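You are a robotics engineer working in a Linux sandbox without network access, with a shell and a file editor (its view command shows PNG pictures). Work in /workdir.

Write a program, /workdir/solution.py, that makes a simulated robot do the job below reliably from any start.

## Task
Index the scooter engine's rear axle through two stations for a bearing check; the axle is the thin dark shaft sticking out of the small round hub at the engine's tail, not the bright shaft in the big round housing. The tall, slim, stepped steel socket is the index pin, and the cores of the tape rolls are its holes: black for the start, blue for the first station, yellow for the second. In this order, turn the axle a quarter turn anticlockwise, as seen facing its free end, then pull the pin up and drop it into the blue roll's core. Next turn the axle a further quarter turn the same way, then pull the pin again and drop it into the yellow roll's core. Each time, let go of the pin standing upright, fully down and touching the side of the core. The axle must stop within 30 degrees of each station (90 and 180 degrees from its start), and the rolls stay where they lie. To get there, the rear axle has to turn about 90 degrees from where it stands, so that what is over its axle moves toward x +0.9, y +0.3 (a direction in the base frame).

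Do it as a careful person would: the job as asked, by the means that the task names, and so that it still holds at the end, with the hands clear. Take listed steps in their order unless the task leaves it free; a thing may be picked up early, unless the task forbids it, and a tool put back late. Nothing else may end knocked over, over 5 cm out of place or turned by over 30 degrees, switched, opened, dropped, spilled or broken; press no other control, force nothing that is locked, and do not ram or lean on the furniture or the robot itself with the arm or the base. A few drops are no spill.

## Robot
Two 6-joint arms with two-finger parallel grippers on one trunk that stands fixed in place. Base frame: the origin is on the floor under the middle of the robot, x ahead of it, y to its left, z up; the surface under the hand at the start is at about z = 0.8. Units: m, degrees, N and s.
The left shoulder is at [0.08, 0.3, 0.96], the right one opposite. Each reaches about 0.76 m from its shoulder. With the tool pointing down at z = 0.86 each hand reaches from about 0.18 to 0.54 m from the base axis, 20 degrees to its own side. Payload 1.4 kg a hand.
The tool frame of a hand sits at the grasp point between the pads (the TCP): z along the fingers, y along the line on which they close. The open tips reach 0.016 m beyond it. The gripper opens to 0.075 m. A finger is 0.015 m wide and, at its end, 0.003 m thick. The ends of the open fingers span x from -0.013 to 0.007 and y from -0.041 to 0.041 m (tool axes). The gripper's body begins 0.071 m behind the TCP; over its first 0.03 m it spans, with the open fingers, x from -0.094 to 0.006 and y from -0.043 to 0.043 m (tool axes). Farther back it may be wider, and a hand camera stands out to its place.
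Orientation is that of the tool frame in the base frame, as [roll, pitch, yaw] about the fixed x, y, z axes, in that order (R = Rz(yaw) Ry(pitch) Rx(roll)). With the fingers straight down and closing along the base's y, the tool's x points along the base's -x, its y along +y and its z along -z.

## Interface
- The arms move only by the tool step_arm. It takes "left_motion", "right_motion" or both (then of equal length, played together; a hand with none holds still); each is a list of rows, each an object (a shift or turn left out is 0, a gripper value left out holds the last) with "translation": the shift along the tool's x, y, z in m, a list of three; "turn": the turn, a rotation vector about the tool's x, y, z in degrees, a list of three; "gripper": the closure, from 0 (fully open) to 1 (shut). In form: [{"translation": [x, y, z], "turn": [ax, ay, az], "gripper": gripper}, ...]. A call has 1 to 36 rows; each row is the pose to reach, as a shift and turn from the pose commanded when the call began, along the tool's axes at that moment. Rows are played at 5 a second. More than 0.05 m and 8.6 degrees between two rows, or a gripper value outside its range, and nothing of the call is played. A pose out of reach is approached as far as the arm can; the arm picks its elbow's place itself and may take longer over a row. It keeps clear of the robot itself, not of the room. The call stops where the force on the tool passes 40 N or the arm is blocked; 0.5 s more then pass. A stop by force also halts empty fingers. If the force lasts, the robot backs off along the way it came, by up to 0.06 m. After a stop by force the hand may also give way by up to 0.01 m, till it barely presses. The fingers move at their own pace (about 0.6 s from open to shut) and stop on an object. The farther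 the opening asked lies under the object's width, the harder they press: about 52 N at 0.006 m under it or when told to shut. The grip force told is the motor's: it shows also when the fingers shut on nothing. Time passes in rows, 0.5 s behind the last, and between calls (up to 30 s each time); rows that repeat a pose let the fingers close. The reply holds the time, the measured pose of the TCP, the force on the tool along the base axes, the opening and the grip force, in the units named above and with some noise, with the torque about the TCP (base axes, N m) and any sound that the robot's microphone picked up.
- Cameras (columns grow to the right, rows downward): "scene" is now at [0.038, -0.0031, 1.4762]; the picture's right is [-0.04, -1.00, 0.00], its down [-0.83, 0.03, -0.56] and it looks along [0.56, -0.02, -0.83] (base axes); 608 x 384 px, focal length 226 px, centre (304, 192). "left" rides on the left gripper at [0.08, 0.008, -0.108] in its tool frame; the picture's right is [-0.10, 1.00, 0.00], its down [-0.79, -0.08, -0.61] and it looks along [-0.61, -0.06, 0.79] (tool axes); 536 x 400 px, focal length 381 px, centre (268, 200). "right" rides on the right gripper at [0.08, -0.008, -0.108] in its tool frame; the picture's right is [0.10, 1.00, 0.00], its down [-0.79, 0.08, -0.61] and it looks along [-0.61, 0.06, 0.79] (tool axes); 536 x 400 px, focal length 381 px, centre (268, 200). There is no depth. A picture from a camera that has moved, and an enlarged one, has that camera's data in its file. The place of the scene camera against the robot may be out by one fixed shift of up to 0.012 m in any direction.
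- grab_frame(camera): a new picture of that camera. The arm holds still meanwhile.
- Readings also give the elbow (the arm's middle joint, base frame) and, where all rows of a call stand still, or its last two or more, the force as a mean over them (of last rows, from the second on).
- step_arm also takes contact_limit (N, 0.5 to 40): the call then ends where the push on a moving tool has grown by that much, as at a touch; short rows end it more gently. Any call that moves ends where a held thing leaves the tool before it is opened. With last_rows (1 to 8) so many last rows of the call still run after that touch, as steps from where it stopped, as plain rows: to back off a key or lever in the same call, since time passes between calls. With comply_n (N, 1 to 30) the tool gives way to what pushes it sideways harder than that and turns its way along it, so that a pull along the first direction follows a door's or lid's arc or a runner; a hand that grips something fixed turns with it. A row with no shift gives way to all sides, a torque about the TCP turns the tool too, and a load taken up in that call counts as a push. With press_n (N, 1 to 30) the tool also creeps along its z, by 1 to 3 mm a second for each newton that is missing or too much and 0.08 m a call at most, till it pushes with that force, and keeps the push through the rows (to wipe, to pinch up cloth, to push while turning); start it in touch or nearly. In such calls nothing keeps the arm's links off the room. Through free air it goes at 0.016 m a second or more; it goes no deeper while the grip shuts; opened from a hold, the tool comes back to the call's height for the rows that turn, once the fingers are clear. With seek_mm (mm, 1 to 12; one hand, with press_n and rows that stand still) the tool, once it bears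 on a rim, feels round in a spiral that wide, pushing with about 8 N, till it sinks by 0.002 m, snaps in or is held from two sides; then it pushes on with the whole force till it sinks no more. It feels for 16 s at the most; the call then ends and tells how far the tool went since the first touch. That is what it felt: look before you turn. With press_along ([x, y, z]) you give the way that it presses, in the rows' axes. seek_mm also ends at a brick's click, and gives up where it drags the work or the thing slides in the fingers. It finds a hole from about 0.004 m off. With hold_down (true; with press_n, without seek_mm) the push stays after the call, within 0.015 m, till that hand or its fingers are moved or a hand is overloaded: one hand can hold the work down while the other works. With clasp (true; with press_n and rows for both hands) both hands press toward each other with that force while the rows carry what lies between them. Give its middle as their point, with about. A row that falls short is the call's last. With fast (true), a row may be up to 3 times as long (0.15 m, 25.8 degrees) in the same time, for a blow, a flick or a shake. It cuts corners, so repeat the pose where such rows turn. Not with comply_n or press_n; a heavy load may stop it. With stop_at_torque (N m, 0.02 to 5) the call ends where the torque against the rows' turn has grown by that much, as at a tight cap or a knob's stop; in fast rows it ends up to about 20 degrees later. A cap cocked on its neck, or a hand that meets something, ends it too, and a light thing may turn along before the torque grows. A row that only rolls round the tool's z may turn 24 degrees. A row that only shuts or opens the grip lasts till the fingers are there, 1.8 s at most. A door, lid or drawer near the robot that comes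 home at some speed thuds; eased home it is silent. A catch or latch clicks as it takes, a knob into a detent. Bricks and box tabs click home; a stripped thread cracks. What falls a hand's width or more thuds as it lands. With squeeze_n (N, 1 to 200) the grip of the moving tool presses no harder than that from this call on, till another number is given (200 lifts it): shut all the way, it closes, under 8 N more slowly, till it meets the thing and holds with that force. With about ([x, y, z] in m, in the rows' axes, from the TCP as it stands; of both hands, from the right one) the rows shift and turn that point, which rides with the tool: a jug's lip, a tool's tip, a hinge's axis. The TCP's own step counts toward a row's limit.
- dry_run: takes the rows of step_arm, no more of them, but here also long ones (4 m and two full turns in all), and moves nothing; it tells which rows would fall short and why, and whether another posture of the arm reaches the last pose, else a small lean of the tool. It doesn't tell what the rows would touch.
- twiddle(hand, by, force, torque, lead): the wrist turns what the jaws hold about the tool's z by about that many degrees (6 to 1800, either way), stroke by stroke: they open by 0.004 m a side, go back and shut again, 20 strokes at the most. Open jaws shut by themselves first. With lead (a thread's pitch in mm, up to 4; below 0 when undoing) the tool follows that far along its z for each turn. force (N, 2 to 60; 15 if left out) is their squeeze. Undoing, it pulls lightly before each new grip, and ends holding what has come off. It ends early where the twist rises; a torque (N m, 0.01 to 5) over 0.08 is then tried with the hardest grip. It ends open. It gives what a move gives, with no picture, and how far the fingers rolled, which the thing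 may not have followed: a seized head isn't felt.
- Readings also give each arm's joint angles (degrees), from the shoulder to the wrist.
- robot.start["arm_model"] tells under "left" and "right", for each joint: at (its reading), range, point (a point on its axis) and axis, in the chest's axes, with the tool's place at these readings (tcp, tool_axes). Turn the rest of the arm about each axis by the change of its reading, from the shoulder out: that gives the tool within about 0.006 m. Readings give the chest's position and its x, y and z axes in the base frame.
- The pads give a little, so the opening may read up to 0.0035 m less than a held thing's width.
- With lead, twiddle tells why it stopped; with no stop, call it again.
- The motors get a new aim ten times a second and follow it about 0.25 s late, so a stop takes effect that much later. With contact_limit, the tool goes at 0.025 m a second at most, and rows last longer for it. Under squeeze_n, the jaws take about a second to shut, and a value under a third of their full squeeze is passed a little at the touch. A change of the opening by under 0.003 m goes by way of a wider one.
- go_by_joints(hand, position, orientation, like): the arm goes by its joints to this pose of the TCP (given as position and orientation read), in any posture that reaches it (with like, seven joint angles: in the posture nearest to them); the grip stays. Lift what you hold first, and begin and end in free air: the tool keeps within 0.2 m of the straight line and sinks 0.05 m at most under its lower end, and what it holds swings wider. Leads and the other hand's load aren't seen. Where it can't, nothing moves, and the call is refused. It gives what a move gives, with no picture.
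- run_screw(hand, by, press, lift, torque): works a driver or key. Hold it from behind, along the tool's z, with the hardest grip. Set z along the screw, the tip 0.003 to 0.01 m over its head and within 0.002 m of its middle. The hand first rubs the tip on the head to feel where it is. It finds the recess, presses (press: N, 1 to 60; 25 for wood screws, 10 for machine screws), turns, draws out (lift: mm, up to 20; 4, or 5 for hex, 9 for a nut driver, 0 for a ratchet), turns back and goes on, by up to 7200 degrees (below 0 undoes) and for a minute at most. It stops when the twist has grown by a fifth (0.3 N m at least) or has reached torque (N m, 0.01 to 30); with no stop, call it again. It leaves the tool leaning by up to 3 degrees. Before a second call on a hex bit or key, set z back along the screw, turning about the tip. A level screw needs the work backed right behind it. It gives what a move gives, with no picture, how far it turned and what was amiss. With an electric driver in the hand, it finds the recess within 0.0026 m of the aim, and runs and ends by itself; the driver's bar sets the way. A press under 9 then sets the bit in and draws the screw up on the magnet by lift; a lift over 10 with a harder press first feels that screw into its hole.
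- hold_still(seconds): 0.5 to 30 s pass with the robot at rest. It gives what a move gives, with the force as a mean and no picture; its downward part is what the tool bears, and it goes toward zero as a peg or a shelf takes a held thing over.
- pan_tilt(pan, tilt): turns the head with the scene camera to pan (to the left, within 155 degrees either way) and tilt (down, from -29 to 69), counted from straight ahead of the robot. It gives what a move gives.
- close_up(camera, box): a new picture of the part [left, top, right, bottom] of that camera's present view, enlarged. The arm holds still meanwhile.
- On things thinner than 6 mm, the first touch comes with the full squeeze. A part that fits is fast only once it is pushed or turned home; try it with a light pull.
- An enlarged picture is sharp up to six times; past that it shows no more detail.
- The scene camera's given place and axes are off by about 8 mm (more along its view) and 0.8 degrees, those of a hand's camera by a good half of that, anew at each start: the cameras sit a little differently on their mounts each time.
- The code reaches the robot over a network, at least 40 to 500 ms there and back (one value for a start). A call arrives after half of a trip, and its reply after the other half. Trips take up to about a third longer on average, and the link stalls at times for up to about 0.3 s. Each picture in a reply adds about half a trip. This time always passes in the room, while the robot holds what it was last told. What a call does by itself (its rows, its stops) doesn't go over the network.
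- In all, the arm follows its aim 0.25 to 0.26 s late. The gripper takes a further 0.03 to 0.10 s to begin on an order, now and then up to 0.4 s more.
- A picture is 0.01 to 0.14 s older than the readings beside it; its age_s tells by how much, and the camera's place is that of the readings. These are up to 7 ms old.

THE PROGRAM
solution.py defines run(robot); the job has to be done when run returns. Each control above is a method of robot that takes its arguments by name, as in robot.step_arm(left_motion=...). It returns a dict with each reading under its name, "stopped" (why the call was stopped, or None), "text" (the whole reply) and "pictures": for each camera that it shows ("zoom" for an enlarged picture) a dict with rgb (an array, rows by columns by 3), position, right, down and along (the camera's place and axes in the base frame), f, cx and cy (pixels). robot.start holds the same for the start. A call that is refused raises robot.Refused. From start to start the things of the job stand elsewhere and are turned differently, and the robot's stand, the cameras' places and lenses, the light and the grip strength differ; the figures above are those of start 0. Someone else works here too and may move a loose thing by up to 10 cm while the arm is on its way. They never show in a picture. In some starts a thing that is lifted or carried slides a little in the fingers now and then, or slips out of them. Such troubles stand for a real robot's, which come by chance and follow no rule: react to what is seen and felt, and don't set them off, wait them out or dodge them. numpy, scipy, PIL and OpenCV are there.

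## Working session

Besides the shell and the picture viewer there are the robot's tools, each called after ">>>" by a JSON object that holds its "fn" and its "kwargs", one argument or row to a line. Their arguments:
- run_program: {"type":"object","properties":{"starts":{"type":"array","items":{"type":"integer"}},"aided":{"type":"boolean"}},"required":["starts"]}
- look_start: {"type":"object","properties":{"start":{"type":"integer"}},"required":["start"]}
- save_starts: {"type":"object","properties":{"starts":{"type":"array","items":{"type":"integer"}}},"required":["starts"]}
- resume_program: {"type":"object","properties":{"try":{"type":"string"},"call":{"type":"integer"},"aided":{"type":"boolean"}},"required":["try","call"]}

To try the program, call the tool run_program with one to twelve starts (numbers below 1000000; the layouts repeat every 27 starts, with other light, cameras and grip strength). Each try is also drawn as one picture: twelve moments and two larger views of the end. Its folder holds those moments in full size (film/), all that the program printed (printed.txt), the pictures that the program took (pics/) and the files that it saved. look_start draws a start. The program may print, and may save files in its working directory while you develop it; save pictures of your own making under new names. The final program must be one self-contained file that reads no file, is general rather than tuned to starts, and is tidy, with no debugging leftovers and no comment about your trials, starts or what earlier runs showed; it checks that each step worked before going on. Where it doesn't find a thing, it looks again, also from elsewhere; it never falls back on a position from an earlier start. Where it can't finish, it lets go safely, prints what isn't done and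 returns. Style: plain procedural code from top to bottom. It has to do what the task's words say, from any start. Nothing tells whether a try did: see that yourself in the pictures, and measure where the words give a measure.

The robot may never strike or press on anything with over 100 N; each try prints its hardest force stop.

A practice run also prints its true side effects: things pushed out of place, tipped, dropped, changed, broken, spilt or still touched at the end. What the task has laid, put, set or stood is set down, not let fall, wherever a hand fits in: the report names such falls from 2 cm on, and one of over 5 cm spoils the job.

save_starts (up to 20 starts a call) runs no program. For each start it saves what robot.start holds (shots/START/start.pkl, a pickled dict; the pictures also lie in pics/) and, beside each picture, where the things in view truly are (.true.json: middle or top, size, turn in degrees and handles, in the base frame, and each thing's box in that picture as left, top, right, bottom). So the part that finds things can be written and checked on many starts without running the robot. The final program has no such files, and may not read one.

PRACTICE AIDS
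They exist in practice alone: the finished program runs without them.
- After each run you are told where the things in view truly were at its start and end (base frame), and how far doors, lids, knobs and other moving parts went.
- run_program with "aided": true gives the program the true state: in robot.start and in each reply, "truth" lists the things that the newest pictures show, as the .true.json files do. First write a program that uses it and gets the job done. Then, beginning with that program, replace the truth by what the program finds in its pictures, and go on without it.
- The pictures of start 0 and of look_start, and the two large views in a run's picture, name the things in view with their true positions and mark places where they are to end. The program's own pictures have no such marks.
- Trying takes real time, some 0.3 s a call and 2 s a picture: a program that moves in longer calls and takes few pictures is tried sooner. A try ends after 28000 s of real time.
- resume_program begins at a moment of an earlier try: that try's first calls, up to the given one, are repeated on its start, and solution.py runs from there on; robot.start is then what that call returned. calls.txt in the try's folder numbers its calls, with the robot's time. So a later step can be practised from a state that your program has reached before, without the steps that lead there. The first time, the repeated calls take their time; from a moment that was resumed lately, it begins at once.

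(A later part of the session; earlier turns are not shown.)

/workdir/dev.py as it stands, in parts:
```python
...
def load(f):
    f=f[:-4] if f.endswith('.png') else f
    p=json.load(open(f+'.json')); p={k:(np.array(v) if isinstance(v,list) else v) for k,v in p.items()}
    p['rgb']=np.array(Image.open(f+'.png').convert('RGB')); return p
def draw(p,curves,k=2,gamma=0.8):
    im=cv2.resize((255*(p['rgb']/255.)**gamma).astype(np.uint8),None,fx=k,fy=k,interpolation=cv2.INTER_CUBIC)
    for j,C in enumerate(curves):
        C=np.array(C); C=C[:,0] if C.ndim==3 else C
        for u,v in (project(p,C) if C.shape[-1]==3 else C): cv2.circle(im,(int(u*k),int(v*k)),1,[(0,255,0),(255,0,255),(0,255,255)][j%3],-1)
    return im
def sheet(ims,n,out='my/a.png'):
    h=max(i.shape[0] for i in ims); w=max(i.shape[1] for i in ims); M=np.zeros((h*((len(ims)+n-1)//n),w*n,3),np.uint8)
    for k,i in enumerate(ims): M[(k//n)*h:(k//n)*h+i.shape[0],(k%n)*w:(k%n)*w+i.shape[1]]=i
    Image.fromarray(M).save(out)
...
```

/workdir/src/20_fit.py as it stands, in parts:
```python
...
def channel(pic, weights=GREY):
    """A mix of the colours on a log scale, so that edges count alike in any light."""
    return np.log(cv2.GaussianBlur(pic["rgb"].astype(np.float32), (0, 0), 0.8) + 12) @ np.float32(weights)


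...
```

```bash
cd /workdir && cat src/45_head.py src/50_hub.py
```

```text
# ---------------------------------------------------------------------------------- the head camera

def bench_places(height, step=0.005):
    """A grid over the part of the bench that the arms can reach."""
    return np.stack(np.meshgrid(np.arange(0.2, 0.9, step), np.arange(-0.55, 0.55, step), BENCH + height), -1).reshape(-1, 3)


def sweep(pic, image, outline, shifts, blur=0.6):
    """How well an outline lies on the picture's edges at each of many shifts."""
    at, normal = in_picture(pic, outline + shifts[:, None, None] * [[1], [0], [0]])
    right, down = edge_directions(image, blur)
    return (sample(right, at) * normal[..., 0] + sample(down, at) * normal[..., 1]).mean(1)


def best_places(places, scores, count):
    """The places with the highest scores, no two of them close together."""
    chosen = []
    for _ in range(count):
        chosen.append(places[scores.argmax()])
        scores = np.where(np.linalg.norm(places - chosen[-1], axis=1) < 0.05, -np.inf, scores)
    return chosen


def at_height(pic, point, height):
    """Where the line of sight through a point passes that height over the bench."""
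    sight = point - pic["position"]
    return pic["position"] + sight * (BENCH + height - pic["position"][2]) / sight[2]


def colours(pic, points):
    at = project(pic, points)
    return np.stack([sample(channel(pic, weights), at) for weights in np.eye(3)], -1)


def colour_misfit(pic, tops, colour):
    """How much rolls with their tops at these places would differ from tape of that colour on bare bench."""
    tape, around = (colours(pic, tops[:, None] + ring(np.zeros(3), UP, radius, 1, 12)[:, 0]) for radius in (0.026, 0.05))
    bench = np.median(around, axis=(0, 1))
    return (np.percentile(np.linalg.norm(tape - bench - TAPE_COLOUR[colour], axis=-1), 65, axis=1)
            + 0.5 * np.median(np.linalg.norm(around - bench, axis=-1), axis=1))


def roll_silhouette(pic, top, normal):
    return np.concatenate([arc(pic, top, normal, ROLL_RADIUS, 1, 180, 90, 24),
                           arc(pic, top - ROLL_HEIGHT * normal, normal, ROLL_RADIUS, 1, 0, 70, 16)])


def roll_outline(pic, top, normal):
    return np.concatenate([roll_silhouette(pic, top, normal), ring(top, normal, CORE_OUTSIDE, -1), ring(top, normal, CORE_INSIDE, 1)])


def spot_roll(bot, view, colour):
    """The middle of a roll's top as the head camera sees it, or None."""
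    tops = bench_places(ROLL_HEIGHT)
    middle = tops.mean(0)
    scores = sweep(view, -channel(view, TAPE_COLOUR[colour]), roll_silhouette(view, middle, UP), tops - middle)
    for top in best_places(tops, scores - colour_misfit(view, tops, colour), 8):
        pic = enlarged(bot, "scene", view, top, 0.06)
        score, shift = search(pic, channel(pic, TAPE_MIX[colour]), roll_outline(pic, top, UP), 50, (-0.02, 0.0, 0.02))
        misfit = colour_misfit(pic, (top + shift)[None], colour)[0]
        DBG('spot', colour, top, score, misfit)
        if score > 0.35 and misfit < 0.45:
            return at_height(pic, top + shift, ROLL_HEIGHT)
    return None


def tail_outline(pic, centre, axis):
    """The edges of the hub and the axle against the bench, seen from aslant."""
    return np.concatenate([arc(pic, centre, axis, HUB_RADIUS, 1, 180, 90, 24),
                           sides(pic, centre, axis, HUB_RADIUS, -HUB_DEPTH, 0.0, 4),
                           sides(pic, centre, axis, AXLE_RADIUS, 0.01, AXLE_LENGTH, 5)])


def spot_hub(bot, view):
    """The middle of the hub's face and the axle's direction as the head camera sees them, or None."""
    axis = unit(np.cross(UP, AXLE_TOP_MOVES))
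    places = bench_places(AXLE_HEIGHT)
    middle = places.mean(0)
    scores = sweep(view, channel(view, WARM), tail_outline(view, middle, axis), places - middle)
    for centre in best_places(places, scores, 8):
        pic = enlarged(bot, "scene", view, centre, 0.08)
        image = channel(pic)

        def outline(centre, axis):
            return np.concatenate([hub_outline(centre, axis), tail_outline(pic, centre, axis)])

        score, shift, guess = max((search(pic, image, outline(centre, guess), 50, np.arange(-0.06, 0.07, 0.02)) + (guess,)
                                   for guess in turned(np.arange(-21, 22, 7)[:, None] * UP) @ axis), key=lambda found: found[0])
        x, quality = fit(pic, image, lambda x: outline(centre + shift + x[:3], leaned(guess, x[3:])), [0.01] * 3 + [0.05] * 2)
        DBG('spot hub', centre, score, quality)
        if score > 0.27 and quality > 0.33:
            by_size = centre + shift + x[:3]
            by_height = at_height(pic, by_size, AXLE_HEIGHT)
            return by_height + flat(by_size - by_height) / 2, unit(flat(leaned(guess, x[3:])))
    return None


def look_for(bot, name, spot, *arguments):
    """Look for a thing with the head, in other directions and with the arms swung aside if it is not found."""
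    for pan, tilt in HEAD_VIEWS:
        if np.abs(np.subtract(bot.reading["head pan, tilt"], (pan, tilt))).max() > 2:
            bot.reading = bot.robot.pan_tilt(pan=pan, tilt=tilt)
        found = spot(bot, bot.robot.grab_frame(camera="scene")["pictures"]["scene"], *arguments)
        if found is not None:
            return found
    raise Trouble(f"{name} was not found")


# ---------------------------------------------------------------------------------- the axle

def hub_outline(centre, axis):
    return np.concatenate([ring(centre, axis, radius, sign, 60) for radius, sign in HUB_RINGS])


def tip_outline(tip, axis):
    return np.concatenate([ring(tip, axis, AXLE_DIMPLE, 1, 20), ring(tip, axis, AXLE_RADIUS - 0.001, -1, 12)])


def fit_hub(pic, centre, axis, spread):
    """The middle of the hub's face and the axle's direction, seen from about end-on; None if not seen."""
    image = channel(pic)
    depths = np.arange(-spread, spread + 1e-6, 0.004)
    score, shift = search(pic, image, hub_outline(centre, axis), int(spread * 2200), depths)
    x, quality = fit(pic, image, lambda x: hub_outline(centre + shift + x[:3], leaned(axis, x[3:])), [0.005] * 3 + [0.03] * 2)
    centre = centre + shift + x[:3]
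    tip_score, shift = search(pic, image, tip_outline(centre + AXLE_LENGTH * axis, axis), 14, blur=0.8)
    tip = centre + AXLE_LENGTH * axis + shift
    x, _ = fit(pic, image, lambda x: ring(tip + x, axis, AXLE_DIMPLE, 1, 20), [0.0005] * 3, (2,))
    sight = unit(tip + x - pic["position"])
    tip = pic["position"] + sight * ((centre + AXLE_LENGTH * axis - pic["position"]) @ axis) / (sight @ axis)
    DBG('hub', score, quality, tip_score)
    if quality < 0.3 or tip_score < 0.3:
        return None
    return centre, unit(tip - centre)


def axle_grip(centre, axis, turn, slant):
    """The tool's pose on the axle. turn: the camera's side, from straight up; slant: the tool against the axle."""
    side = turned(turn * axis) @ unit(flat(UP, axis))
    ahead = -axis * np.cos(np.radians(slant)) + side * np.sin(np.radians(slant))
    x = unit(flat(side, ahead))
    return centre + (AXLE_LENGTH - 0.006) * axis - 0.001 * x, np.c_[x, np.cross(ahead, x), ahead]


def spline_wave(pic, centre, axis):
    """The splines as a complex number: its angle over their count is where they stand, its size how clearly they show."""
    angle = np.radians(np.arange(0, 360, 2))[:, None]
    top = unit(flat(UP, axis))
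    out = np.cos(angle) * top + np.sin(angle) * np.cross(axis, top)
    image = channel(pic, WARM)
    profile = sum(sample(image, project(pic, centre + SPLINE_END * axis + radius * out)) for radius in SPLINE_RADII)
    profile = np.tanh(3 * (profile - ndimage.uniform_filter1d(profile, len(angle) // SPLINES, mode="wrap")))
    return np.mean(profile * np.exp(1j * SPLINES * angle[:, 0]))
```

```bash
cd /workdir && cat src/55_axle.py src/60_pin.py dbg.py head.py body.py dev.py build.sh
```

```text
def stroke_poses(centre, axis, first, slant):
    grips = [axle_grip(centre, axis, first + share * STROKE, slant) for share in (0, 0.5, 1)]
    return grips + [(grips[0][0] + 0.08 * axis, grips[0][1])]


def plan_strokes(bot, centre, axis, hands):
    """The hand, first turn and slant that leave the joints most room. An arm behind the engine is not used."""
    plans = [(hand, first, slant) for hand in hands for first in range(70, 106, 5) for slant in range(15, 41, 5)
             if (bot.first_pose[hand][0] - centre) @ axis > -0.03]
    if not plans:
        raise Trouble("no arm is on the axle's side of the engine")
    return max(plans, key=lambda plan: room(plan[0], stroke_poses(centre, axis, *plan[1:])))


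def see_hub(bot, hand, hub, spread):
    """The hub (centre, axis) as the hand sees it from where it is, or else from a little farther back."""
    for _ in range(3):
        seen = fit_hub(hand_picture(bot, hand), *hub, spread)
        if seen is not None:
            return seen
        place, axes = bot.aim[hand]
        play(bot, hand, straight(bot.aim[hand], (place + 0.012 * hub[1], axes)))
        spread = max(spread, 0.03) + 0.01
    raise Trouble("the hand did not find the axle")


def line_up(bot, hand, hub, first, slant):
    """Bring the open fingers round the axle's end, looking as they go. Returns the hub."""
    for _ in range(5):
        grip = axle_grip(*hub, first, slant)
        if not settle(bot, hand, grip, 0.0015, 4):
            raise Trouble("the hand met something at the axle")
        hub = see_hub(bot, hand, hub, 0.012)
        grip = axle_grip(*hub, first, slant)
        off = grip[1].T @ (grip[0] - measured(bot, hand)[0])
        DBG('line', mm(off), turn_between(measured(bot, hand)[1], grip[1]).round(1), joints_for(hand, measured(bot, hand)).round(0))
        if np.linalg.norm(off) < 0.0028:
            return hub
    if np.linalg.norm(off) > 0.005:
        raise Trouble("the fingers did not get round the axle")
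    return hub


def see_splines(bot, hand, hub):
    return spline_wave(hand_picture(bot, hand, hub[0] + SPLINE_END * hub[1], 0.02), *hub)


def stroke(bot, hand, hub, degrees):
    """Grip the axle, turn it and let go. Returns by how much the hand turned."""
    centre, axis = hub
    slacken(bot, hand)
    set_fingers(bot, hand, 0.03, 0.02, 0, 0, 0)
    held = abs(finger_gap(bot, hand) - 2 * AXLE_RADIUS) < 0.004
    st(bot, hand, 'closed')
    slacken(bot, hand)
    place, axes = measured(bot, hand)
    pivot = place + flat(centre - place, axis)
    if held:
        turns = [turned(angle * axis) for angle in np.linspace(0, degrees, int(abs(degrees) / 3) + 2)[1:]]
        play(bot, hand, [(pivot + turn @ (place - pivot), turn @ axes) for turn in turns])
    st(bot, hand, 'turned')
    turn = turn_between(axes, measured(bot, hand)[1]) @ axis
    slacken(bot, hand)
    set_fingers(bot, hand, 0.025, 0.04, OPENING)
    return turn


def turn_axle(bot, station):
    """Turn the axle on to a station, in strokes. Its splines show how far each stroke has taken it."""
    hub = look_for(bot, "the axle", spot_hub)
    hand, first, slant = plan_strokes(bot, *hub, SIDE)
    DBG('plan', hand, first, slant, mm(hub[0]), hub[1])
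    calibrate(bot, hand)

    def stand_off(distance, rise=0.0):
        place, axes = axle_grip(*hub, first, slant)
        return place + distance * hub[1] + rise * UP, axes

    reach_out(bot, hand, stand_off(0.1, 0.025))
    bot.way_back[hand] = [bot.aim[hand]]
    hub = see_hub(bot, hand, hub, 0.06)
    for distance in (0.05, 0.03):
        _, first, slant = plan_strokes(bot, *hub, [hand])
        DBG('plan', hand, first, slant, mm(hub[0]), hub[1], room(hand, stroke_poses(*hub, first, slant)))
        settle(bot, hand, stand_off(distance), 0.004, 2)
        hub = see_hub(bot, hand, hub, 0.02)
    bot.way_back[hand] = [stand_off(0.04), stand_off(0.08, 0.025)]

    doubts = 0
    while station - bot.axle_turn > AXLE_TOLERANCE:
        hub = line_up(bot, hand, hub, first, slant)
        before = see_splines(bot, hand, hub)
        left = station - bot.axle_turn
        turn = stroke(bot, hand, hub, left / np.ceil(left / (STROKE + 4)))
        hub = see_hub(bot, hand, hub, 0.015)
        after = see_splines(bot, hand, hub)
        slip = 0.0
        if min(abs(before), abs(after)) > 0.06:
            pitch = 360 / SPLINES
            slip = (turn - np.degrees(np.angle(after / before)) / SPLINES + 0.35 * pitch) % pitch - 0.35 * pitch
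        bot.axle_turn += turn - slip
        st(bot, hand, 'open'); DBG('stroke', turn, slip, abs(before), abs(after), bot.axle_turn)
        doubts += slip > 7 or turn < 3
        if doubts > 2:
            raise Trouble("the axle does not follow the fingers")
        if station - bot.axle_turn > AXLE_TOLERANCE:
            play(bot, hand, [axle_grip(*hub, first + share * turn, slant) for share in np.linspace(1, 0, 8)[1:]])
    withdraw(bot, hand)


# ---------------------------------------------------------------------------------- the pin and the rolls

def fit_roll(pic, colour, top, normal, spread):
    """The middle of a roll's top and its upward direction in a hand's picture; None if not seen."""
    image = channel(pic, TAPE_MIX[colour])
    pixels = int(spread * pic["f"] / np.linalg.norm(top - pic["position"])) + 2
    depths = np.linspace(-1, 1, 9) * min(spread, 0.03)
    score, shift = search(pic, image, roll_outline(pic, top, normal), pixels, depths, 1.5)
    x, quality = fit(pic, image, lambda x: roll_outline(pic, top + shift + x[:3], leaned(normal, x[3:])),
                     [0.005] * 3 + [0.05] * 2, (6, 3, 2))
    top, normal = top + shift + x[:3], leaned(normal, x[3:])
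    misfit = colour_misfit(pic, top[None], colour)[0]
    DBG('roll', colour, score, quality, misfit, mm(top), np.degrees(normal[:2]).round(1))
    return (top, normal) if quality > 0.4 else None


def pin_outline(pic, foot, axis, lowest):
    """The pin's edges from the height lowest upward."""
    top = foot + PIN_LENGTH * axis
    parts = [sides(pic, foot, axis, PIN_RADIUS, lowest + 0.002, PIN_STEP - 0.001, 20),
             sides(pic, foot, axis, PIN_NECK, PIN_STEP + 0.004, PIN_LENGTH - 0.002, 8),
             arc(pic, foot + PIN_STEP * axis, axis, PIN_RADIUS, -1, 0, 75, 14),
             arc(pic, top - 0.001 * axis, axis, PIN_NECK, -1, 0, 75, 12),
             arc(pic, top, axis, 0.0088, 1, 0, 65, 12),
             arc(pic, top - 0.002 * axis, axis, 0.0073, 1, 180, 50, 10)]
    if lowest == 0:
        parts.append(arc(pic, foot + 0.0005 * axis, axis, PIN_RADIUS, 1, 0, 80, 20))
    return np.concatenate(parts)


def fit_standing_pin(pic, foot, axis, spread):
    """Where the foot of an upright pin stands on the plane through foot; None if it is not seen."""
    image = channel(pic, STEEL)
    first, second = across(axis)
    steps = np.arange(-spread, spread + 1e-6, 0.0004)
    shifts = (steps[:, None, None] * first + steps[:, None] * second).reshape(-1, 3)
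    scores = sweep(pic, image, pin_outline(pic, foot, axis, 0.022), shifts, 1.5)
    foot = foot + shifts[scores.argmax()]
    x, quality = fit(pic, image, lambda x: pin_outline(pic, foot + x[:3], leaned(axis, x[3:]), 0.022),
                     [0.001, 0.001, 0.0002, 0.005, 0.005], (3, 2))
    DBG('standing', scores.max(), quality, mm(foot + x[:3]), np.degrees(x[3:]).round(1))
    return foot + x[:3] if quality > 0.4 else None



import warnings, json, sys
warnings.simplefilter('ignore')
np.set_printoptions(precision=4,suppress=True,linewidth=220)
def LOG(*a):
    if 'dev' in sys.modules: print(*a)
    else:
        with open('log.txt','a') as f: print(*a,file=f)
def DBG(*a): LOG('   ',*[np.round(x,3) if isinstance(x,(float,np.floating)) else x for x in a])
def truth(r,name): return [t for t in r.get('truth',[]) if t['name']==name]
def mm(v): return np.round(np.array(v)*1000,1)
def st(bot,h,tag):
    r=bot.reading; p,R=measured(bot,h); t=truth(r,'rear axle'); k=truth(r,'deep socket')
    LOG(f'{tag:8s} t',r['time'],r['stopped'],'ANG',t[0]['now'] if t else None,'off',mm(R.T@(p-bot.aim[h][0])),np.round(R.T@turn_between(bot.aim[h][1],R),1),'F',r[h+'_ft_force'],'gap',r[h+'_finger_gap'],r[h+'_finger_force'],*([k[0]['centre'],k[0].get('tilt'),[x['centre'][:2] for x in truth(r,'insulating tape')]] if k else []))
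def setup(robot):
    bot=SimpleNamespace(robot=robot,reading=robot.start,axle_turn=0.0,camera_shift={h:np.zeros(3) for h in SIDE},camera_quality={h:0 for h in SIDE},way_back={h:[] for h in SIDE})
    bot.aim={h:measured(bot,h) for h in SIDE}; bot.first_pose=dict(bot.aim)
    return bot
def run(robot):
    bot=setup(robot)
    for h in SIDE: park(bot,h)
    A=look_for(bot,'black',spot_roll,'black'); B=look_for(bot,'blue',spot_roll,'blue')
    tilt=20
    def at(h,top,z,side=0): 
        R=pointing_down(azimuth_of(h,top),tilt); return top+(z-ROLL_HEIGHT)*UP+side*R[:,1],R
    h=max(SIDE,key=lambda h:room(h,[at(h,A,0.12),at(h,B,0.12)])); calibrate(bot,h)
    reach_out(bot,h,at(h,A,0.13)); st(bot,h,'hover')
    top,n=fit_roll(hand_picture(bot,h),'black',A,UP,0.05)
    settle(bot,h,at(h,top,0.105),0.002,3)
    for i in range(3):
        pic=hand_picture(bot,h,top+0.02*UP,0.055)
        top,n=fit_roll(pic,'black',top,n,0.008); foot=fit_standing_pin(pic,top-ROLL_HEIGHT*n,n,0.006)
        R=at(h,top,0)[1]; grip=(foot+0.071*n-0.001*R[:,0],R); DBG('off',mm(R.T@(grip[0]-measured(bot,h)[0])))
        if i<2: settle(bot,h,grip,0.0008,5); st(bot,h,'at')
    slacken(bot,h); set_fingers(bot,h,0.04,0.03,0.026,0.023,0,0,0); st(bot,h,'closed')
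    hand_picture(bot,h); hand_picture(bot,h,top+0.02*UP,0.045)
    p,R=measured(bot,h)
    for z in (0.015,0.03,0.042): nudge(bot,h,(p+z*UP,R)); st(bot,h,'lift')
    hand_picture(bot,h,top+0.06*UP,0.05)
    off=top-A; off[2]=0; z=p[2]+0.042
    p2,R2=at(h,B+off,0); p2[2]=z
    play(bot,h,straight(bot.aim[h],((p2+bot.aim[h][0])/2,R2))); st(bot,h,'mid')
    hand_picture(bot,h); hand_picture(bot,h,measured(bot,h)[0]-0.04*UP,0.05)
    settle(bot,h,(p2,R2),0.002,3); st(bot,h,'over')
    pic=hand_picture(bot,h); top,n=fit_roll(pic,'blue',p2-0.094*UP,n,0.03)
    for z in (0.1,0.08,0.074):
        g=(top+(z-ROLL_HEIGHT)*n-0.001*R2[:,0],R2); settle(bot,h,g,0.0008,5); st(bot,h,f'z{z}')
        pic=hand_picture(bot,h,top+0.025*UP,0.05); top,n=fit_roll(pic,'blue',top,n,0.008)
    for k in range(4):
        p,R=bot.aim[h]; play(bot,h,straight((p,R),(p+0.002*R[:,1],R),0.001)); st(bot,h,'side')
        pic=hand_picture(bot,h,top+0.025*UP,0.05); top,n=fit_roll(pic,'blue',top,n,0.008)
    for k in range(6):
        p,R=bot.aim[h]; play(bot,h,straight((p,R),(p-0.002*UP,R),0.001)); st(bot,h,'down'); LOG(mm(measured(bot,h)[0]))
    pic=hand_picture(bot,h,top+0.025*UP,0.05); top,n=fit_roll(pic,'blue',top,n,0.008)
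    slacken(bot,h); set_fingers(bot,h,0.025,0.03,0.045,0.075); st(bot,h,'open')
    pic=hand_picture(bot,h,top+0.025*UP,0.05); top,n=fit_roll(pic,'blue',top,n,0.008); foot=fit_standing_pin(pic,top-ROLL_HEIGHT*n,n,0.006); DBG('offset',mm(R2.T@flat(foot-top,n)))
import glob, pickle, os, sys, json, time
from PIL import Image
exec(''.join(open(f).read() for f in sorted(glob.glob('/workdir/src/*.py')))+open('/workdir/dbg.py').read())
def load(f):
    f=f[:-4] if f.endswith('.png') else f
    p=json.load(open(f+'.json')); p={k:(np.array(v) if isinstance(v,list) else v) for k,v in p.items()}
    p['rgb']=np.array(Image.open(f+'.png').convert('RGB')); return p
def draw(p,curves,k=2,gamma=0.8):
    im=cv2.resize((255*(p['rgb']/255.)**gamma).astype(np.uint8),None,fx=k,fy=k,interpolation=cv2.INTER_CUBIC)
    for j,C in enumerate(curves):
        C=np.array(C); C=C[:,0] if C.ndim==3 else C
        for u,v in (project(p,C) if C.shape[-1]==3 else C): cv2.circle(im,(int(u*k),int(v*k)),1,[(0,255,0),(255,0,255),(0,255,255)][j%3],-1)
    return im
def sheet(ims,n,out='my/a.png'):
    h=max(i.shape[0] for i in ims); w=max(i.shape[1] for i in ims); M=np.zeros((h*((len(ims)+n-1)//n),w*n,3),np.uint8)
    for k,i in enumerate(ims): M[(k//n)*h:(k//n)*h+i.shape[0],(k%n)*w:(k%n)*w+i.shape[1]]=i
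    Image.fromarray(M).save(out)
Ss=sorted(int(x) for x in os.listdir('/workdir/shots') if os.path.exists(f'/workdir/shots/{x}/start.pkl'))
def shot(s): return pickle.load(open(f'/workdir/shots/{s}/start.pkl','rb'))
#!/bin/bash
cd /workdir; cat src/*.py dbg.py head.py body.py > solution.py
```

```bash
cd /workdir && ls runs/014_start0 runs/014_start0/pics | head -120 && cat runs/014_start0/log.txt && cat mont.py t13.py t14.py
```

```text
runs/014_start0:
calls.txt
film
film.png
log.txt
pics
printed.txt
solution.py

runs/014_start0/pics:
000_left.json
000_left.png
000_right.json
000_right.png
000_scene.json
000_scene.png
005_scene.json
005_scene.png
006_zoom.json
006_zoom.png
007_scene.json
007_scene.png
008_zoom.json
008_zoom.png
010_left.json
010_left.png
013_zoom.json
013_zoom.png
015_zoom.json
015_zoom.png
018_zoom.json
018_zoom.png
022_left.json
022_left.png
023_zoom.json
023_zoom.png
028_zoom.json
028_zoom.png
030_left.json
030_left.png
031_zoom.json
031_zoom.png
034_left.json
034_left.png
038_zoom.json
038_zoom.png
045_zoom.json
045_zoom.png
052_zoom.json
052_zoom.png
055_zoom.json
055_zoom.png
057_zoom.json
057_zoom.png
059_zoom.json
059_zoom.png
061_zoom.json
061_zoom.png
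070_zoom.json
070_zoom.png
074_zoom.json
074_zoom.png
    spot black [0.45  0.055 0.819] 0.682 0.27
    spot blue [ 0.35  -0.035  0.819] 0.839 0.205
    calib left None [-2.7  1.6 -4.2] 1.0
hover    t 11.7 None ANG 0.0 off [ 1.9  0.2 -3.5] [-0.   0.3 -0.1] F [-7.7, 5.1, -1.9] gap 0.075 0.0 [0.45, 0.05, 0.84] 0 [[0.345, -0.037], [0.378, -0.164], [0.45, 0.05]]
    roll black 0.492 0.529 0.293 [455.8  47.6 819.6] [-2.3 -0.4]
    roll black 0.508 0.603 0.477 [454.6  47.1 819.5] [-1.8 -0.8]
    standing 0.421 0.769 [455.7  47.1 799.5] [-0.4 -0.3]
    off [13.6 -3.1 33.7]
at       t 15.7 None ANG 0.0 off [-3.6  1.7 -6.1] [ 0.1 -1.  -0.1] F [1.2, 0.3, 1.8] gap 0.075 0.1 [0.45, 0.05, 0.84] 0 [[0.345, -0.037], [0.378, -0.164], [0.45, 0.05]]
    roll black 0.624 0.721 0.835 [453.1  45.8 819.3] [-2.1 -0.9]
    standing 0.379 0.558 [456.   44.3 801. ] [0.6 0.1]
    off [-2.5 -2.7 -1.1]
at       t 18.2 None ANG 0.0 off [5.1 1.7 5.5] [ 0.1  1.  -0.2] F [1.4, -0.5, -0.6] gap 0.075 0.1 [0.45, 0.05, 0.84] 0 [[0.345, -0.037], [0.378, -0.164], [0.45, 0.05]]
    roll black 0.587 0.699 0.925 [453.5  46.1 820.1] [-2.2 -0.9]
    standing 0.359 0.615 [456.5  44.4 802. ] [0.8 0.4]
    off [-0.4  1.  -0.6]
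closed   t 21.8 None ANG 0.0 off [0.5 0.5 0.5] [-0.   0.1 -0.1] F [-1.3, 1.2, -0.5] gap 0.0229 50.9 [0.449, 0.049, 0.84] 2 [[0.345, -0.037], [0.378, -0.164], [0.45, 0.05]]
lift     t 23.5 None ANG 0.0 off [ 6.9  1.6 10. ] [-0.1  1.5 -0.2] F [-3.1, 1.9, -3.5] gap 0.0206 39.0 [0.447, 0.049, 0.84] 0 [[0.345, -0.037], [0.378, -0.164], [0.45, 0.05]]
lift     t 24.9 None ANG 0.0 off [ 8.6  1.2 12.2] [-0.   2.  -0.1] F [0.8, 0.0, -3.1] gap 0.0206 51.9 [0.448, 0.049, 0.859] 1 [[0.345, -0.037], [0.378, -0.164], [0.45, 0.05]]
lift     t 26.0 None ANG 0.0 off [ 8.1  1.  11.6] [-0.   1.9 -0.1] F [-1.0, -0.2, -4.9] gap 0.0206 51.5 [0.449, 0.048, 0.874] 1 [[0.345, -0.037], [0.378, -0.164], [0.45, 0.05]]
mid      t 27.8 None ANG 0.0 off [5.2 2.8 7.8] [-0.1  1.6 -0.6] F [-1.1, -0.7, -2.6] gap 0.0206 51.9 [0.4, 0.01, 0.872] 0 [[0.345, -0.037], [0.378, -0.164], [0.45, 0.05]]
over     t 30.6 None ANG 0.0 off [5.7 1.  7.4] [0.4 1.8 0.1] F [3.1, -2.2, -1.3] gap 0.0206 51.4 [0.346, -0.036, 0.873] 1 [[0.345, -0.037], [0.378, -0.164], [0.45, 0.05]]
    roll blue 0.52 0.61 0.916 [349.8 -41.6 821.7] [-1.6 -0.6]
z0.1     t 34.2 None ANG 0.0 off [7.5 1.4 5.3] [-0.3  1.6 -0.2] F [-0.3, -0.5, -2.8] gap 0.0206 51.5 [0.345, -0.037, 0.861] 1 [[0.345, -0.037], [0.378, -0.164], [0.45, 0.05]]
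    roll blue 0.572 0.654 0.706 [349.6 -42.  821.5] [-1.9  0.1]
z0.08    t 39.9 None ANG 0.0 off [6.5 0.2 6.6] [0.1 1.5 0. ] F [4.1, -4.1, -1.1] gap 0.0206 51.6 [0.345, -0.037, 0.841] 1 [[0.345, -0.037], [0.378, -0.164], [0.45, 0.05]]
    roll blue 0.598 0.691 0.911 [349.5 -41.4 821.6] [-1.9  0.1]
z0.074   t 45.3 None ANG 0.0 off [-17.3  -0.1 -14.7] [-0.2 -3.7 -0.1] F [0.8, -1.4, 7.1] gap 0.0206 51.9 [0.345, -0.038, 0.84] 1 [[0.345, -0.037], [0.378, -0.164], [0.45, 0.05]]
    roll blue 0.597 0.691 0.839 [349.4 -40.7 820.1] [-1.9 -0.1]
side     t 46.8 None ANG 0.0 off [-17.3  -1.8 -14.6] [-0.1 -3.7 -0.1] F [-1.0, 0.5, 5.2] gap 0.0206 52.2 [0.345, -0.037, 0.84] 1 [[0.345, -0.037], [0.378, -0.164], [0.45, 0.05]]
    roll blue 0.602 0.706 0.91 [349.6 -40.4 820. ] [-1.8 -0.1]
side     t 48.4 None ANG 0.0 off [-17.5  -3.2 -14.4] [ 0.1 -3.7 -0.1] F [-1.3, -2.0, 6.3] gap 0.0206 52.5 [0.346, -0.037, 0.84] 1 [[0.345, -0.037], [0.378, -0.164], [0.45, 0.05]]
    roll blue 0.603 0.699 0.946 [349.6 -40.4 819.9] [-1.8 -0. ]
side     t 50.0 None ANG 0.0 off [-17.5  -4.7 -14.5] [ 0.4 -3.7 -0.2] F [0.0, -1.0, 6.4] gap 0.0206 52.1 [0.346, -0.037, 0.84] 1 [[0.345, -0.037], [0.378, -0.164], [0.45, 0.05]]
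    roll blue 0.606 0.691 0.909 [349.9 -40.1 819.9] [-1.8 -0.2]
side     t 51.6 None ANG 0.0 off [-17.4  -6.1 -14.5] [ 0.7 -3.7 -0.3] F [-1.2, -1.3, 6.5] gap 0.0206 51.4 [0.346, -0.037, 0.84] 2 [[0.345, -0.037], [0.378, -0.164], [0.45, 0.05]]
    roll blue 0.611 0.699 0.921 [350.  -39.8 819.8] [-1.8 -0.4]
down     t 53.3 None ANG 0.0 off [-18.2  -6.  -16.2] [ 0.6 -3.7 -0.3] F [-0.7, -1.0, 6.8] gap 0.0206 52.1 [0.346, -0.037, 0.84] 2 [[0.345, -0.037], [0.378, -0.164], [0.45, 0.05]]
[351.4 -41.6 879.8]
down     t 54.6 None ANG 0.0 off [-18.9  -6.  -18. ] [ 0.7 -3.7 -0.3] F [-0.4, -0.7, 8.0] gap 0.0206 51.7 [0.346, -0.037, 0.84] 2 [[0.345, -0.037], [0.378, -0.164], [0.45, 0.05]]
[351.5 -41.5 879.7]
down     t 55.9 None ANG 0.0 off [-19.9  -6.  -19.6] [ 0.7 -3.8 -0.3] F [1.2, -2.1, 10.3] gap 0.0206 51.8 [0.346, -0.037, 0.84] 2 [[0.345, -0.037], [0.378, -0.164], [0.45, 0.05]]
[351.7 -41.8 879.6]
down     t 57.2 None ANG 0.0 off [-20.7  -5.8 -21.1] [ 0.7 -3.9 -0.3] F [1.1, -2.5, 9.5] gap 0.0206 52.0 [0.347, -0.037, 0.84] 2 [[0.345, -0.037], [0.378, -0.164], [0.45, 0.05]]
[352.  -41.8 879.3]
down     t 58.6 None ANG 0.0 off [-22.8  -5.7 -22.6] [ 0.6 -4.2 -0.3] F [0.7, -2.4, 12.7] gap 0.0206 51.0 [0.347, -0.038, 0.84] 2 [[0.345, -0.037], [0.378, -0.164], [0.45, 0.05]]
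[352.9 -42.7 879.5]
down     t 59.9 None ANG 0.0 off [-24.1  -5.4 -24. ] [ 0.7 -4.4 -0.3] F [1.6, -3.7, 12.3] gap 0.0206 51.9 [0.347, -0.038, 0.84] 2 [[0.345, -0.037], [0.378, -0.164], [0.45, 0.05]]
[353.6 -42.9 879.3]
    roll blue 0.599 0.684 0.803 [349.9 -40.  819.3] [-2.  -0.4]
open     t 64.3 None ANG 0.0 off [-1.1 -1.3 -1.4] [ 0.1 -0.2  0. ] F [-1.3, -0.3, -0.1] gap 0.0748 0.1 [0.346, -0.038, 0.84] 0 [[0.345, -0.037], [0.378, -0.164], [0.45, 0.05]]
    roll blue 0.595 0.676 0.919 [349.3 -41.4 820.9] [-1.8  0. ]
    standing 0.377 0.529 [351.4 -44.5 804.1] [ 0.  -0.5]
    offset [-3.2 -0.8  1.1]
import sys
from PIL import Image,ImageDraw
out=sys.argv[1]; n=int(sys.argv[2]); fs=sys.argv[3:]
ims=[Image.open(f).convert('RGB') for f in fs]
w=max(i.width for i in ims); h=max(i.height for i in ims)
M=Image.new('RGB',(w*n,h*((len(ims)+n-1)//n)))
for k,(i,f) in enumerate(zip(ims,fs)):
    ImageDraw.Draw(i).text((4,4),f[-34:],fill=(255,0,0)); M.paste(i,((k%n)*w,(k//n)*h))
M.save(out)
from t7 import *
ims=[]
for s,view,T,Z in cases:
    pic=Z[0]; centre=np.array([t['centre'] for t in T if t['name']=='rear axle'][0]); axis=unit(np.cross(UP,AXLE_TOP_MOVES))
    image=channel(pic); row=[]
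    for depths in [(0,),(-0.03,0,0.03)]:
      for blur in (1.2,0.8):
        axes = [turned(yaw * UP) @ axis for yaw in range(-20, 21, 5)]
        found = [search(pic, image, np.concatenate([hub_outline(centre, each), tail_outline(pic, centre, each)]), 60,depths,blur) for each in axes]
        best = int(np.argmax([score for score, _ in found])); row.append(f'{found[best][0]:.2f} {best}')
    c=centre+found[best][1]; a=axes[best]
    m=lambda x:np.concatenate([hub_outline(c+x[:3], leaned(a,x[3:])), tail_outline(pic, c+x[:3], leaned(a,x[3:]))])
    x,q=fit(pic,image,m,[0.01]*3+[0.05]*2,(3,2,1.5))
    print(s,row,round(q,2),mm(c+x[:3]-centre),mm(at_height(pic,c+x[:3],AXLE_HEIGHT)-centre),leaned(a,x[3:]))
    u,v=project(pic,c).astype(int)
    if s in (2,5,3,0): ims.append(draw(pic,[m(x)],2)[max(2*v-280,0):2*v+280,2*u-220:2*u+220])
sheet(ims,4)
from t7 import *
class R:
    def __init__(s,z): s.z=z
    def close_up(s,camera,box): return {'pictures':{'zoom':s.z}}
import dev
for run in ['013_start2','013_start13','011_start1','013_start7']:
    view=load(sorted(glob.glob(f'runs/{run}/pics/00[1-9]_scene.png'))[0])
    Z=sorted(glob.glob(f'runs/{run}/pics/0[01]*_zoom.png'))[:8 if run=='013_start2' else 1]
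    class Seq:
        k=0
        def close_up(s,camera,box): s.k+=1; return {'pictures':{'zoom':load(Z[min(s.k,len(Z))-1])}}
    src=open('src/45_head.py').read().replace('score > 0.27','score > 0.27 and print(mm(by(pic,centre+shift+x[:3])),leaned(guess,x[3:]))').replace('scores, 8)',f'scores, {len(Z)})')
    g=dict(vars(dev)); g['by']=lambda pic,p:(p+at_height(pic,p,0.109))/2; exec(src,g); t=time.time()
    g['spot_hub'](SimpleNamespace(robot=Seq()),view); print(time.time()-t)
```

```bash
cd /workdir && P=runs/014_start0/pics; python3 mont.py my/a.png 3 $P/010_left.png $P/013_zoom.png $P/018_zoom.png $P/023_zoom.png $P/028_zoom.png $P/031_zoom.png $P/038_zoom.png $P/052_zoom.png $P/074_zoom.png
```

```text
(no output)
```

View /workdir/my/a.png

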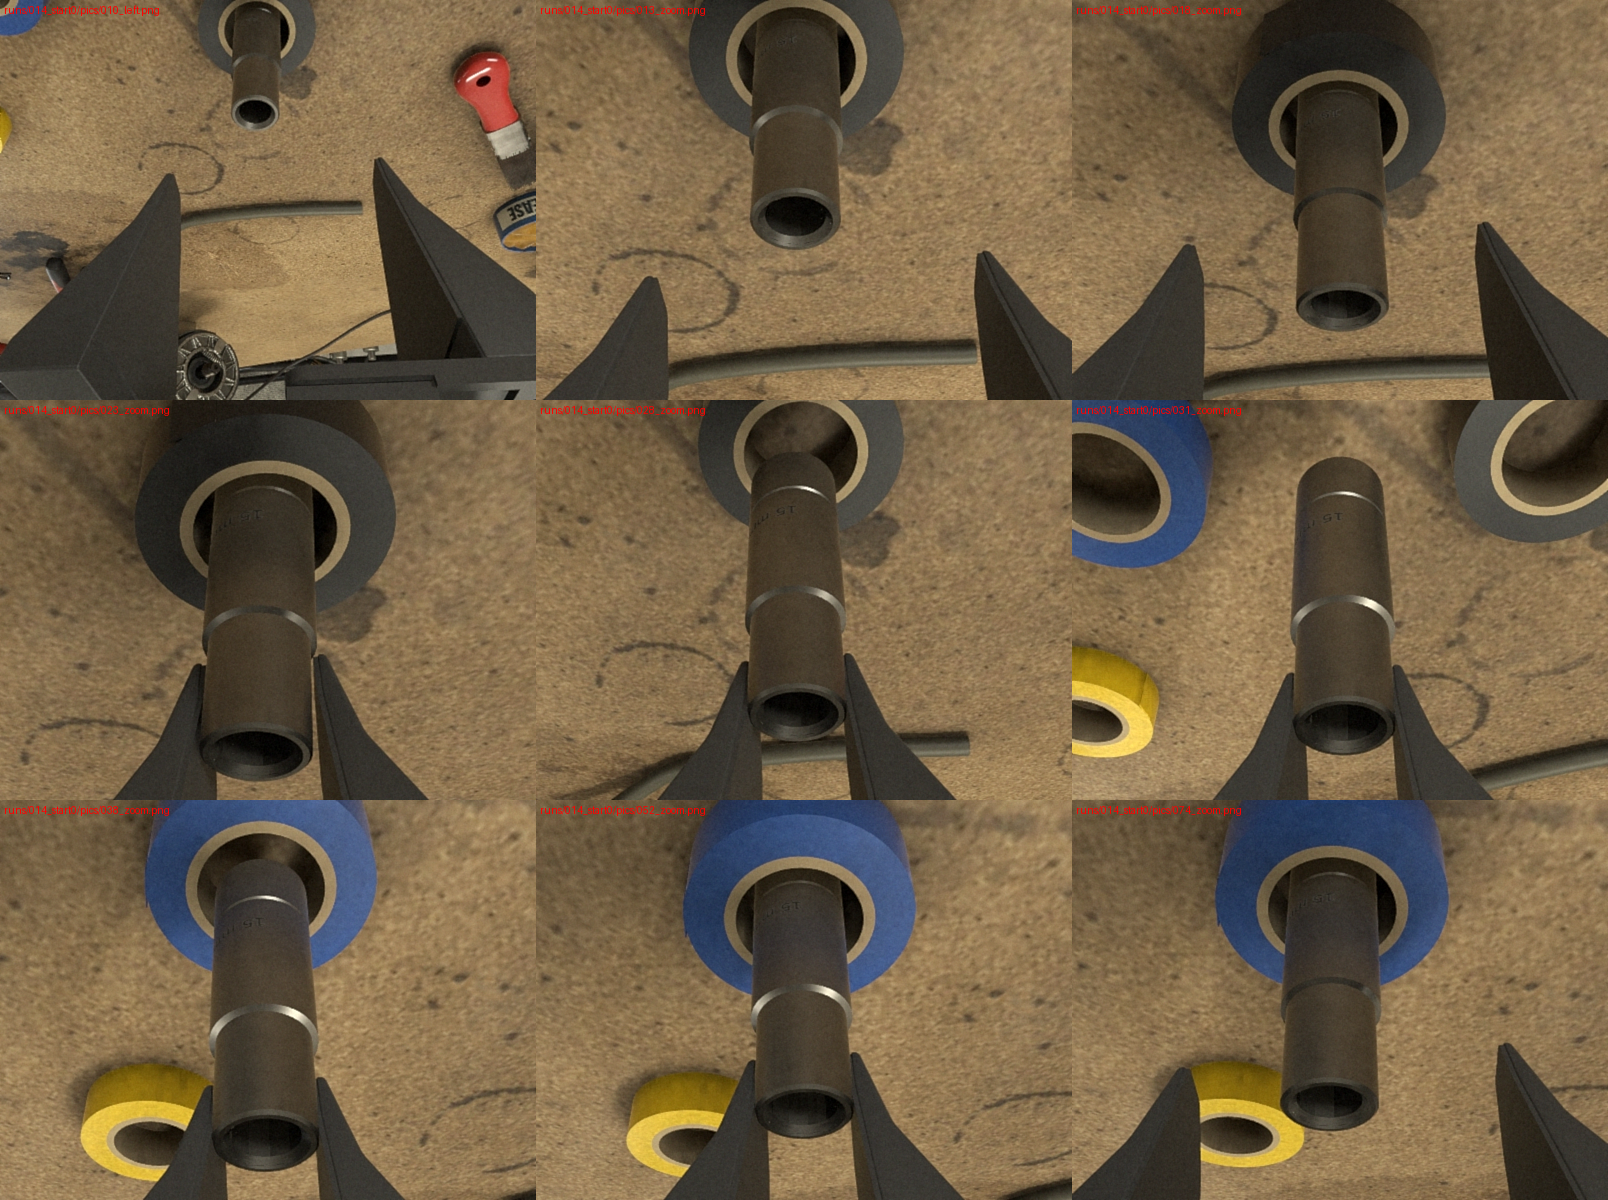

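```bash
cd /workdir && cat > t15.py <<'E'
from dev import *
P='runs/014_start0/pics/'
ims=[]
for f,(u,v) in (('013_zoom',(260,150)),('018_zoom',(270,210)),('031_zoom',(270,205)),('074_zoom',(258,205))):
    p=load(P+f); im=draw(p,[],3,0.6)
    ims.append(im[max(3*(v-160),0):3*(v+160),3*(u-70):3*(u+70)])
sheet(ims,4)
E
python3 t15.py; cat shots/0/pics/*scene*.true.json 2>/dev/null | python3 -c "
import json,sys
d=json.load(sys.stdin)
for t in (d if isinstance(d,list) else d.get('things',d)):
    if 'socket' in t['name'] or 'tape' in t['name']: print(t)
"
```

```text
{'name': 'deep socket', 'centre': [0.45, 0.05, 0.84], 'size': [0.024, 0.024, 0.08], 'yaw': -90.0, 'tilt': 0, 'foot_top_z': [0.8, 0.88], 'box': [277, 188, 286, 205]}
{'name': 'insulating tape', 'centre': [0.345, -0.037, 0.809], 'size': [0.062, 0.062, 0.019], 'yaw': -49.0, 'tilt': 0, 'foot_top_z': [0.8, 0.819], 'box': [300, 219, 319, 239]}
{'name': 'insulating tape', 'centre': [0.378, -0.164, 0.809], 'size': [0.062, 0.062, 0.019], 'yaw': 148.0, 'tilt': 0, 'foot_top_z': [0.8, 0.819], 'box': [337, 209, 356, 228]}
{'name': 'insulating tape', 'centre': [0.45, 0.05, 0.809], 'size': [0.062, 0.062, 0.019], 'yaw': -90.0, 'tilt': 0, 'foot_top_z': [0.8, 0.819], 'box': [273, 194, 291, 212]}
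```

View /workdir/my/a.png

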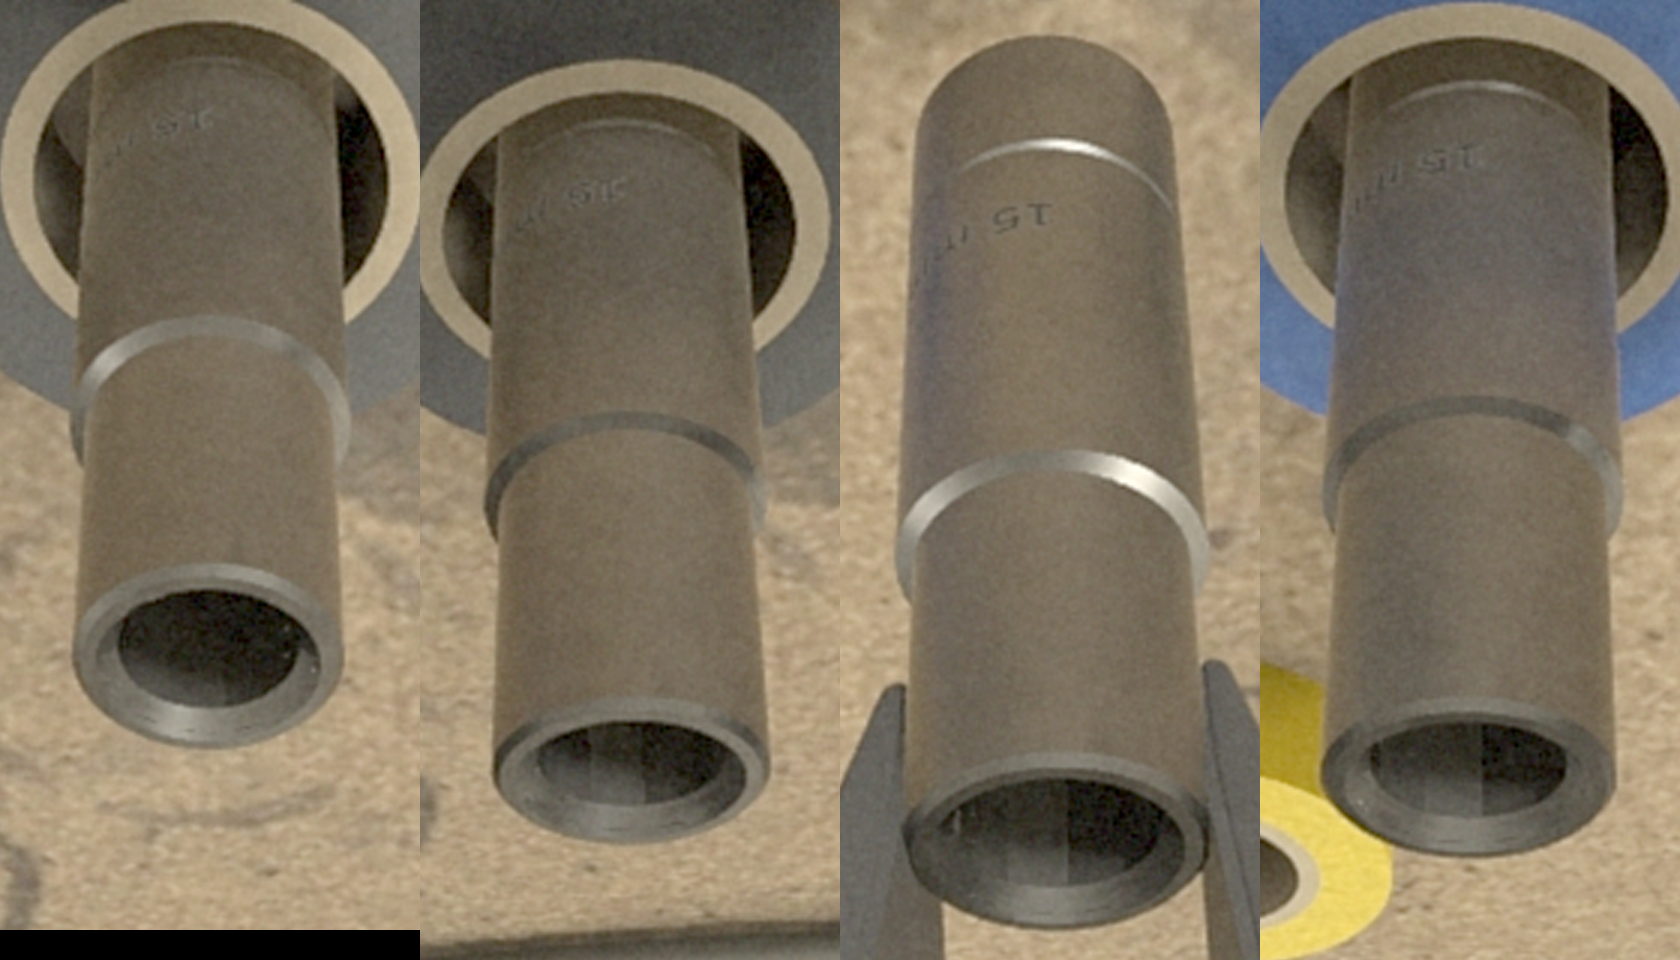

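```bash
cd /workdir && cat > t15.py <<'E'
from dev import *
P='runs/014_start0/pics/'
ims=[]
for w,lo,hi in (((1,0,-1),-0.1,0.7),((1.5,0,-1.0),1.5,3.2)):
  for f,(u,v) in (('013_zoom',(260,150)),('018_zoom',(270,210)),('031_zoom',(270,205)),('074_zoom',(258,205)),('023_zoom',(258,230)),('038_zoom',(262,215))):
    p=load(P+f); c=channel(p,w); p['rgb']=np.repeat(np.clip((c-lo)/(hi-lo)*255,0,255).astype(np.uint8)[...,None],3,2); im=draw(p,[],2,1)
    ims.append(im[max(2*(v-160),0):2*(v+160),2*(u-70):2*(u+70)])
sheet(ims,6)
E
python3 t15.py
```

```text
(no output)
```

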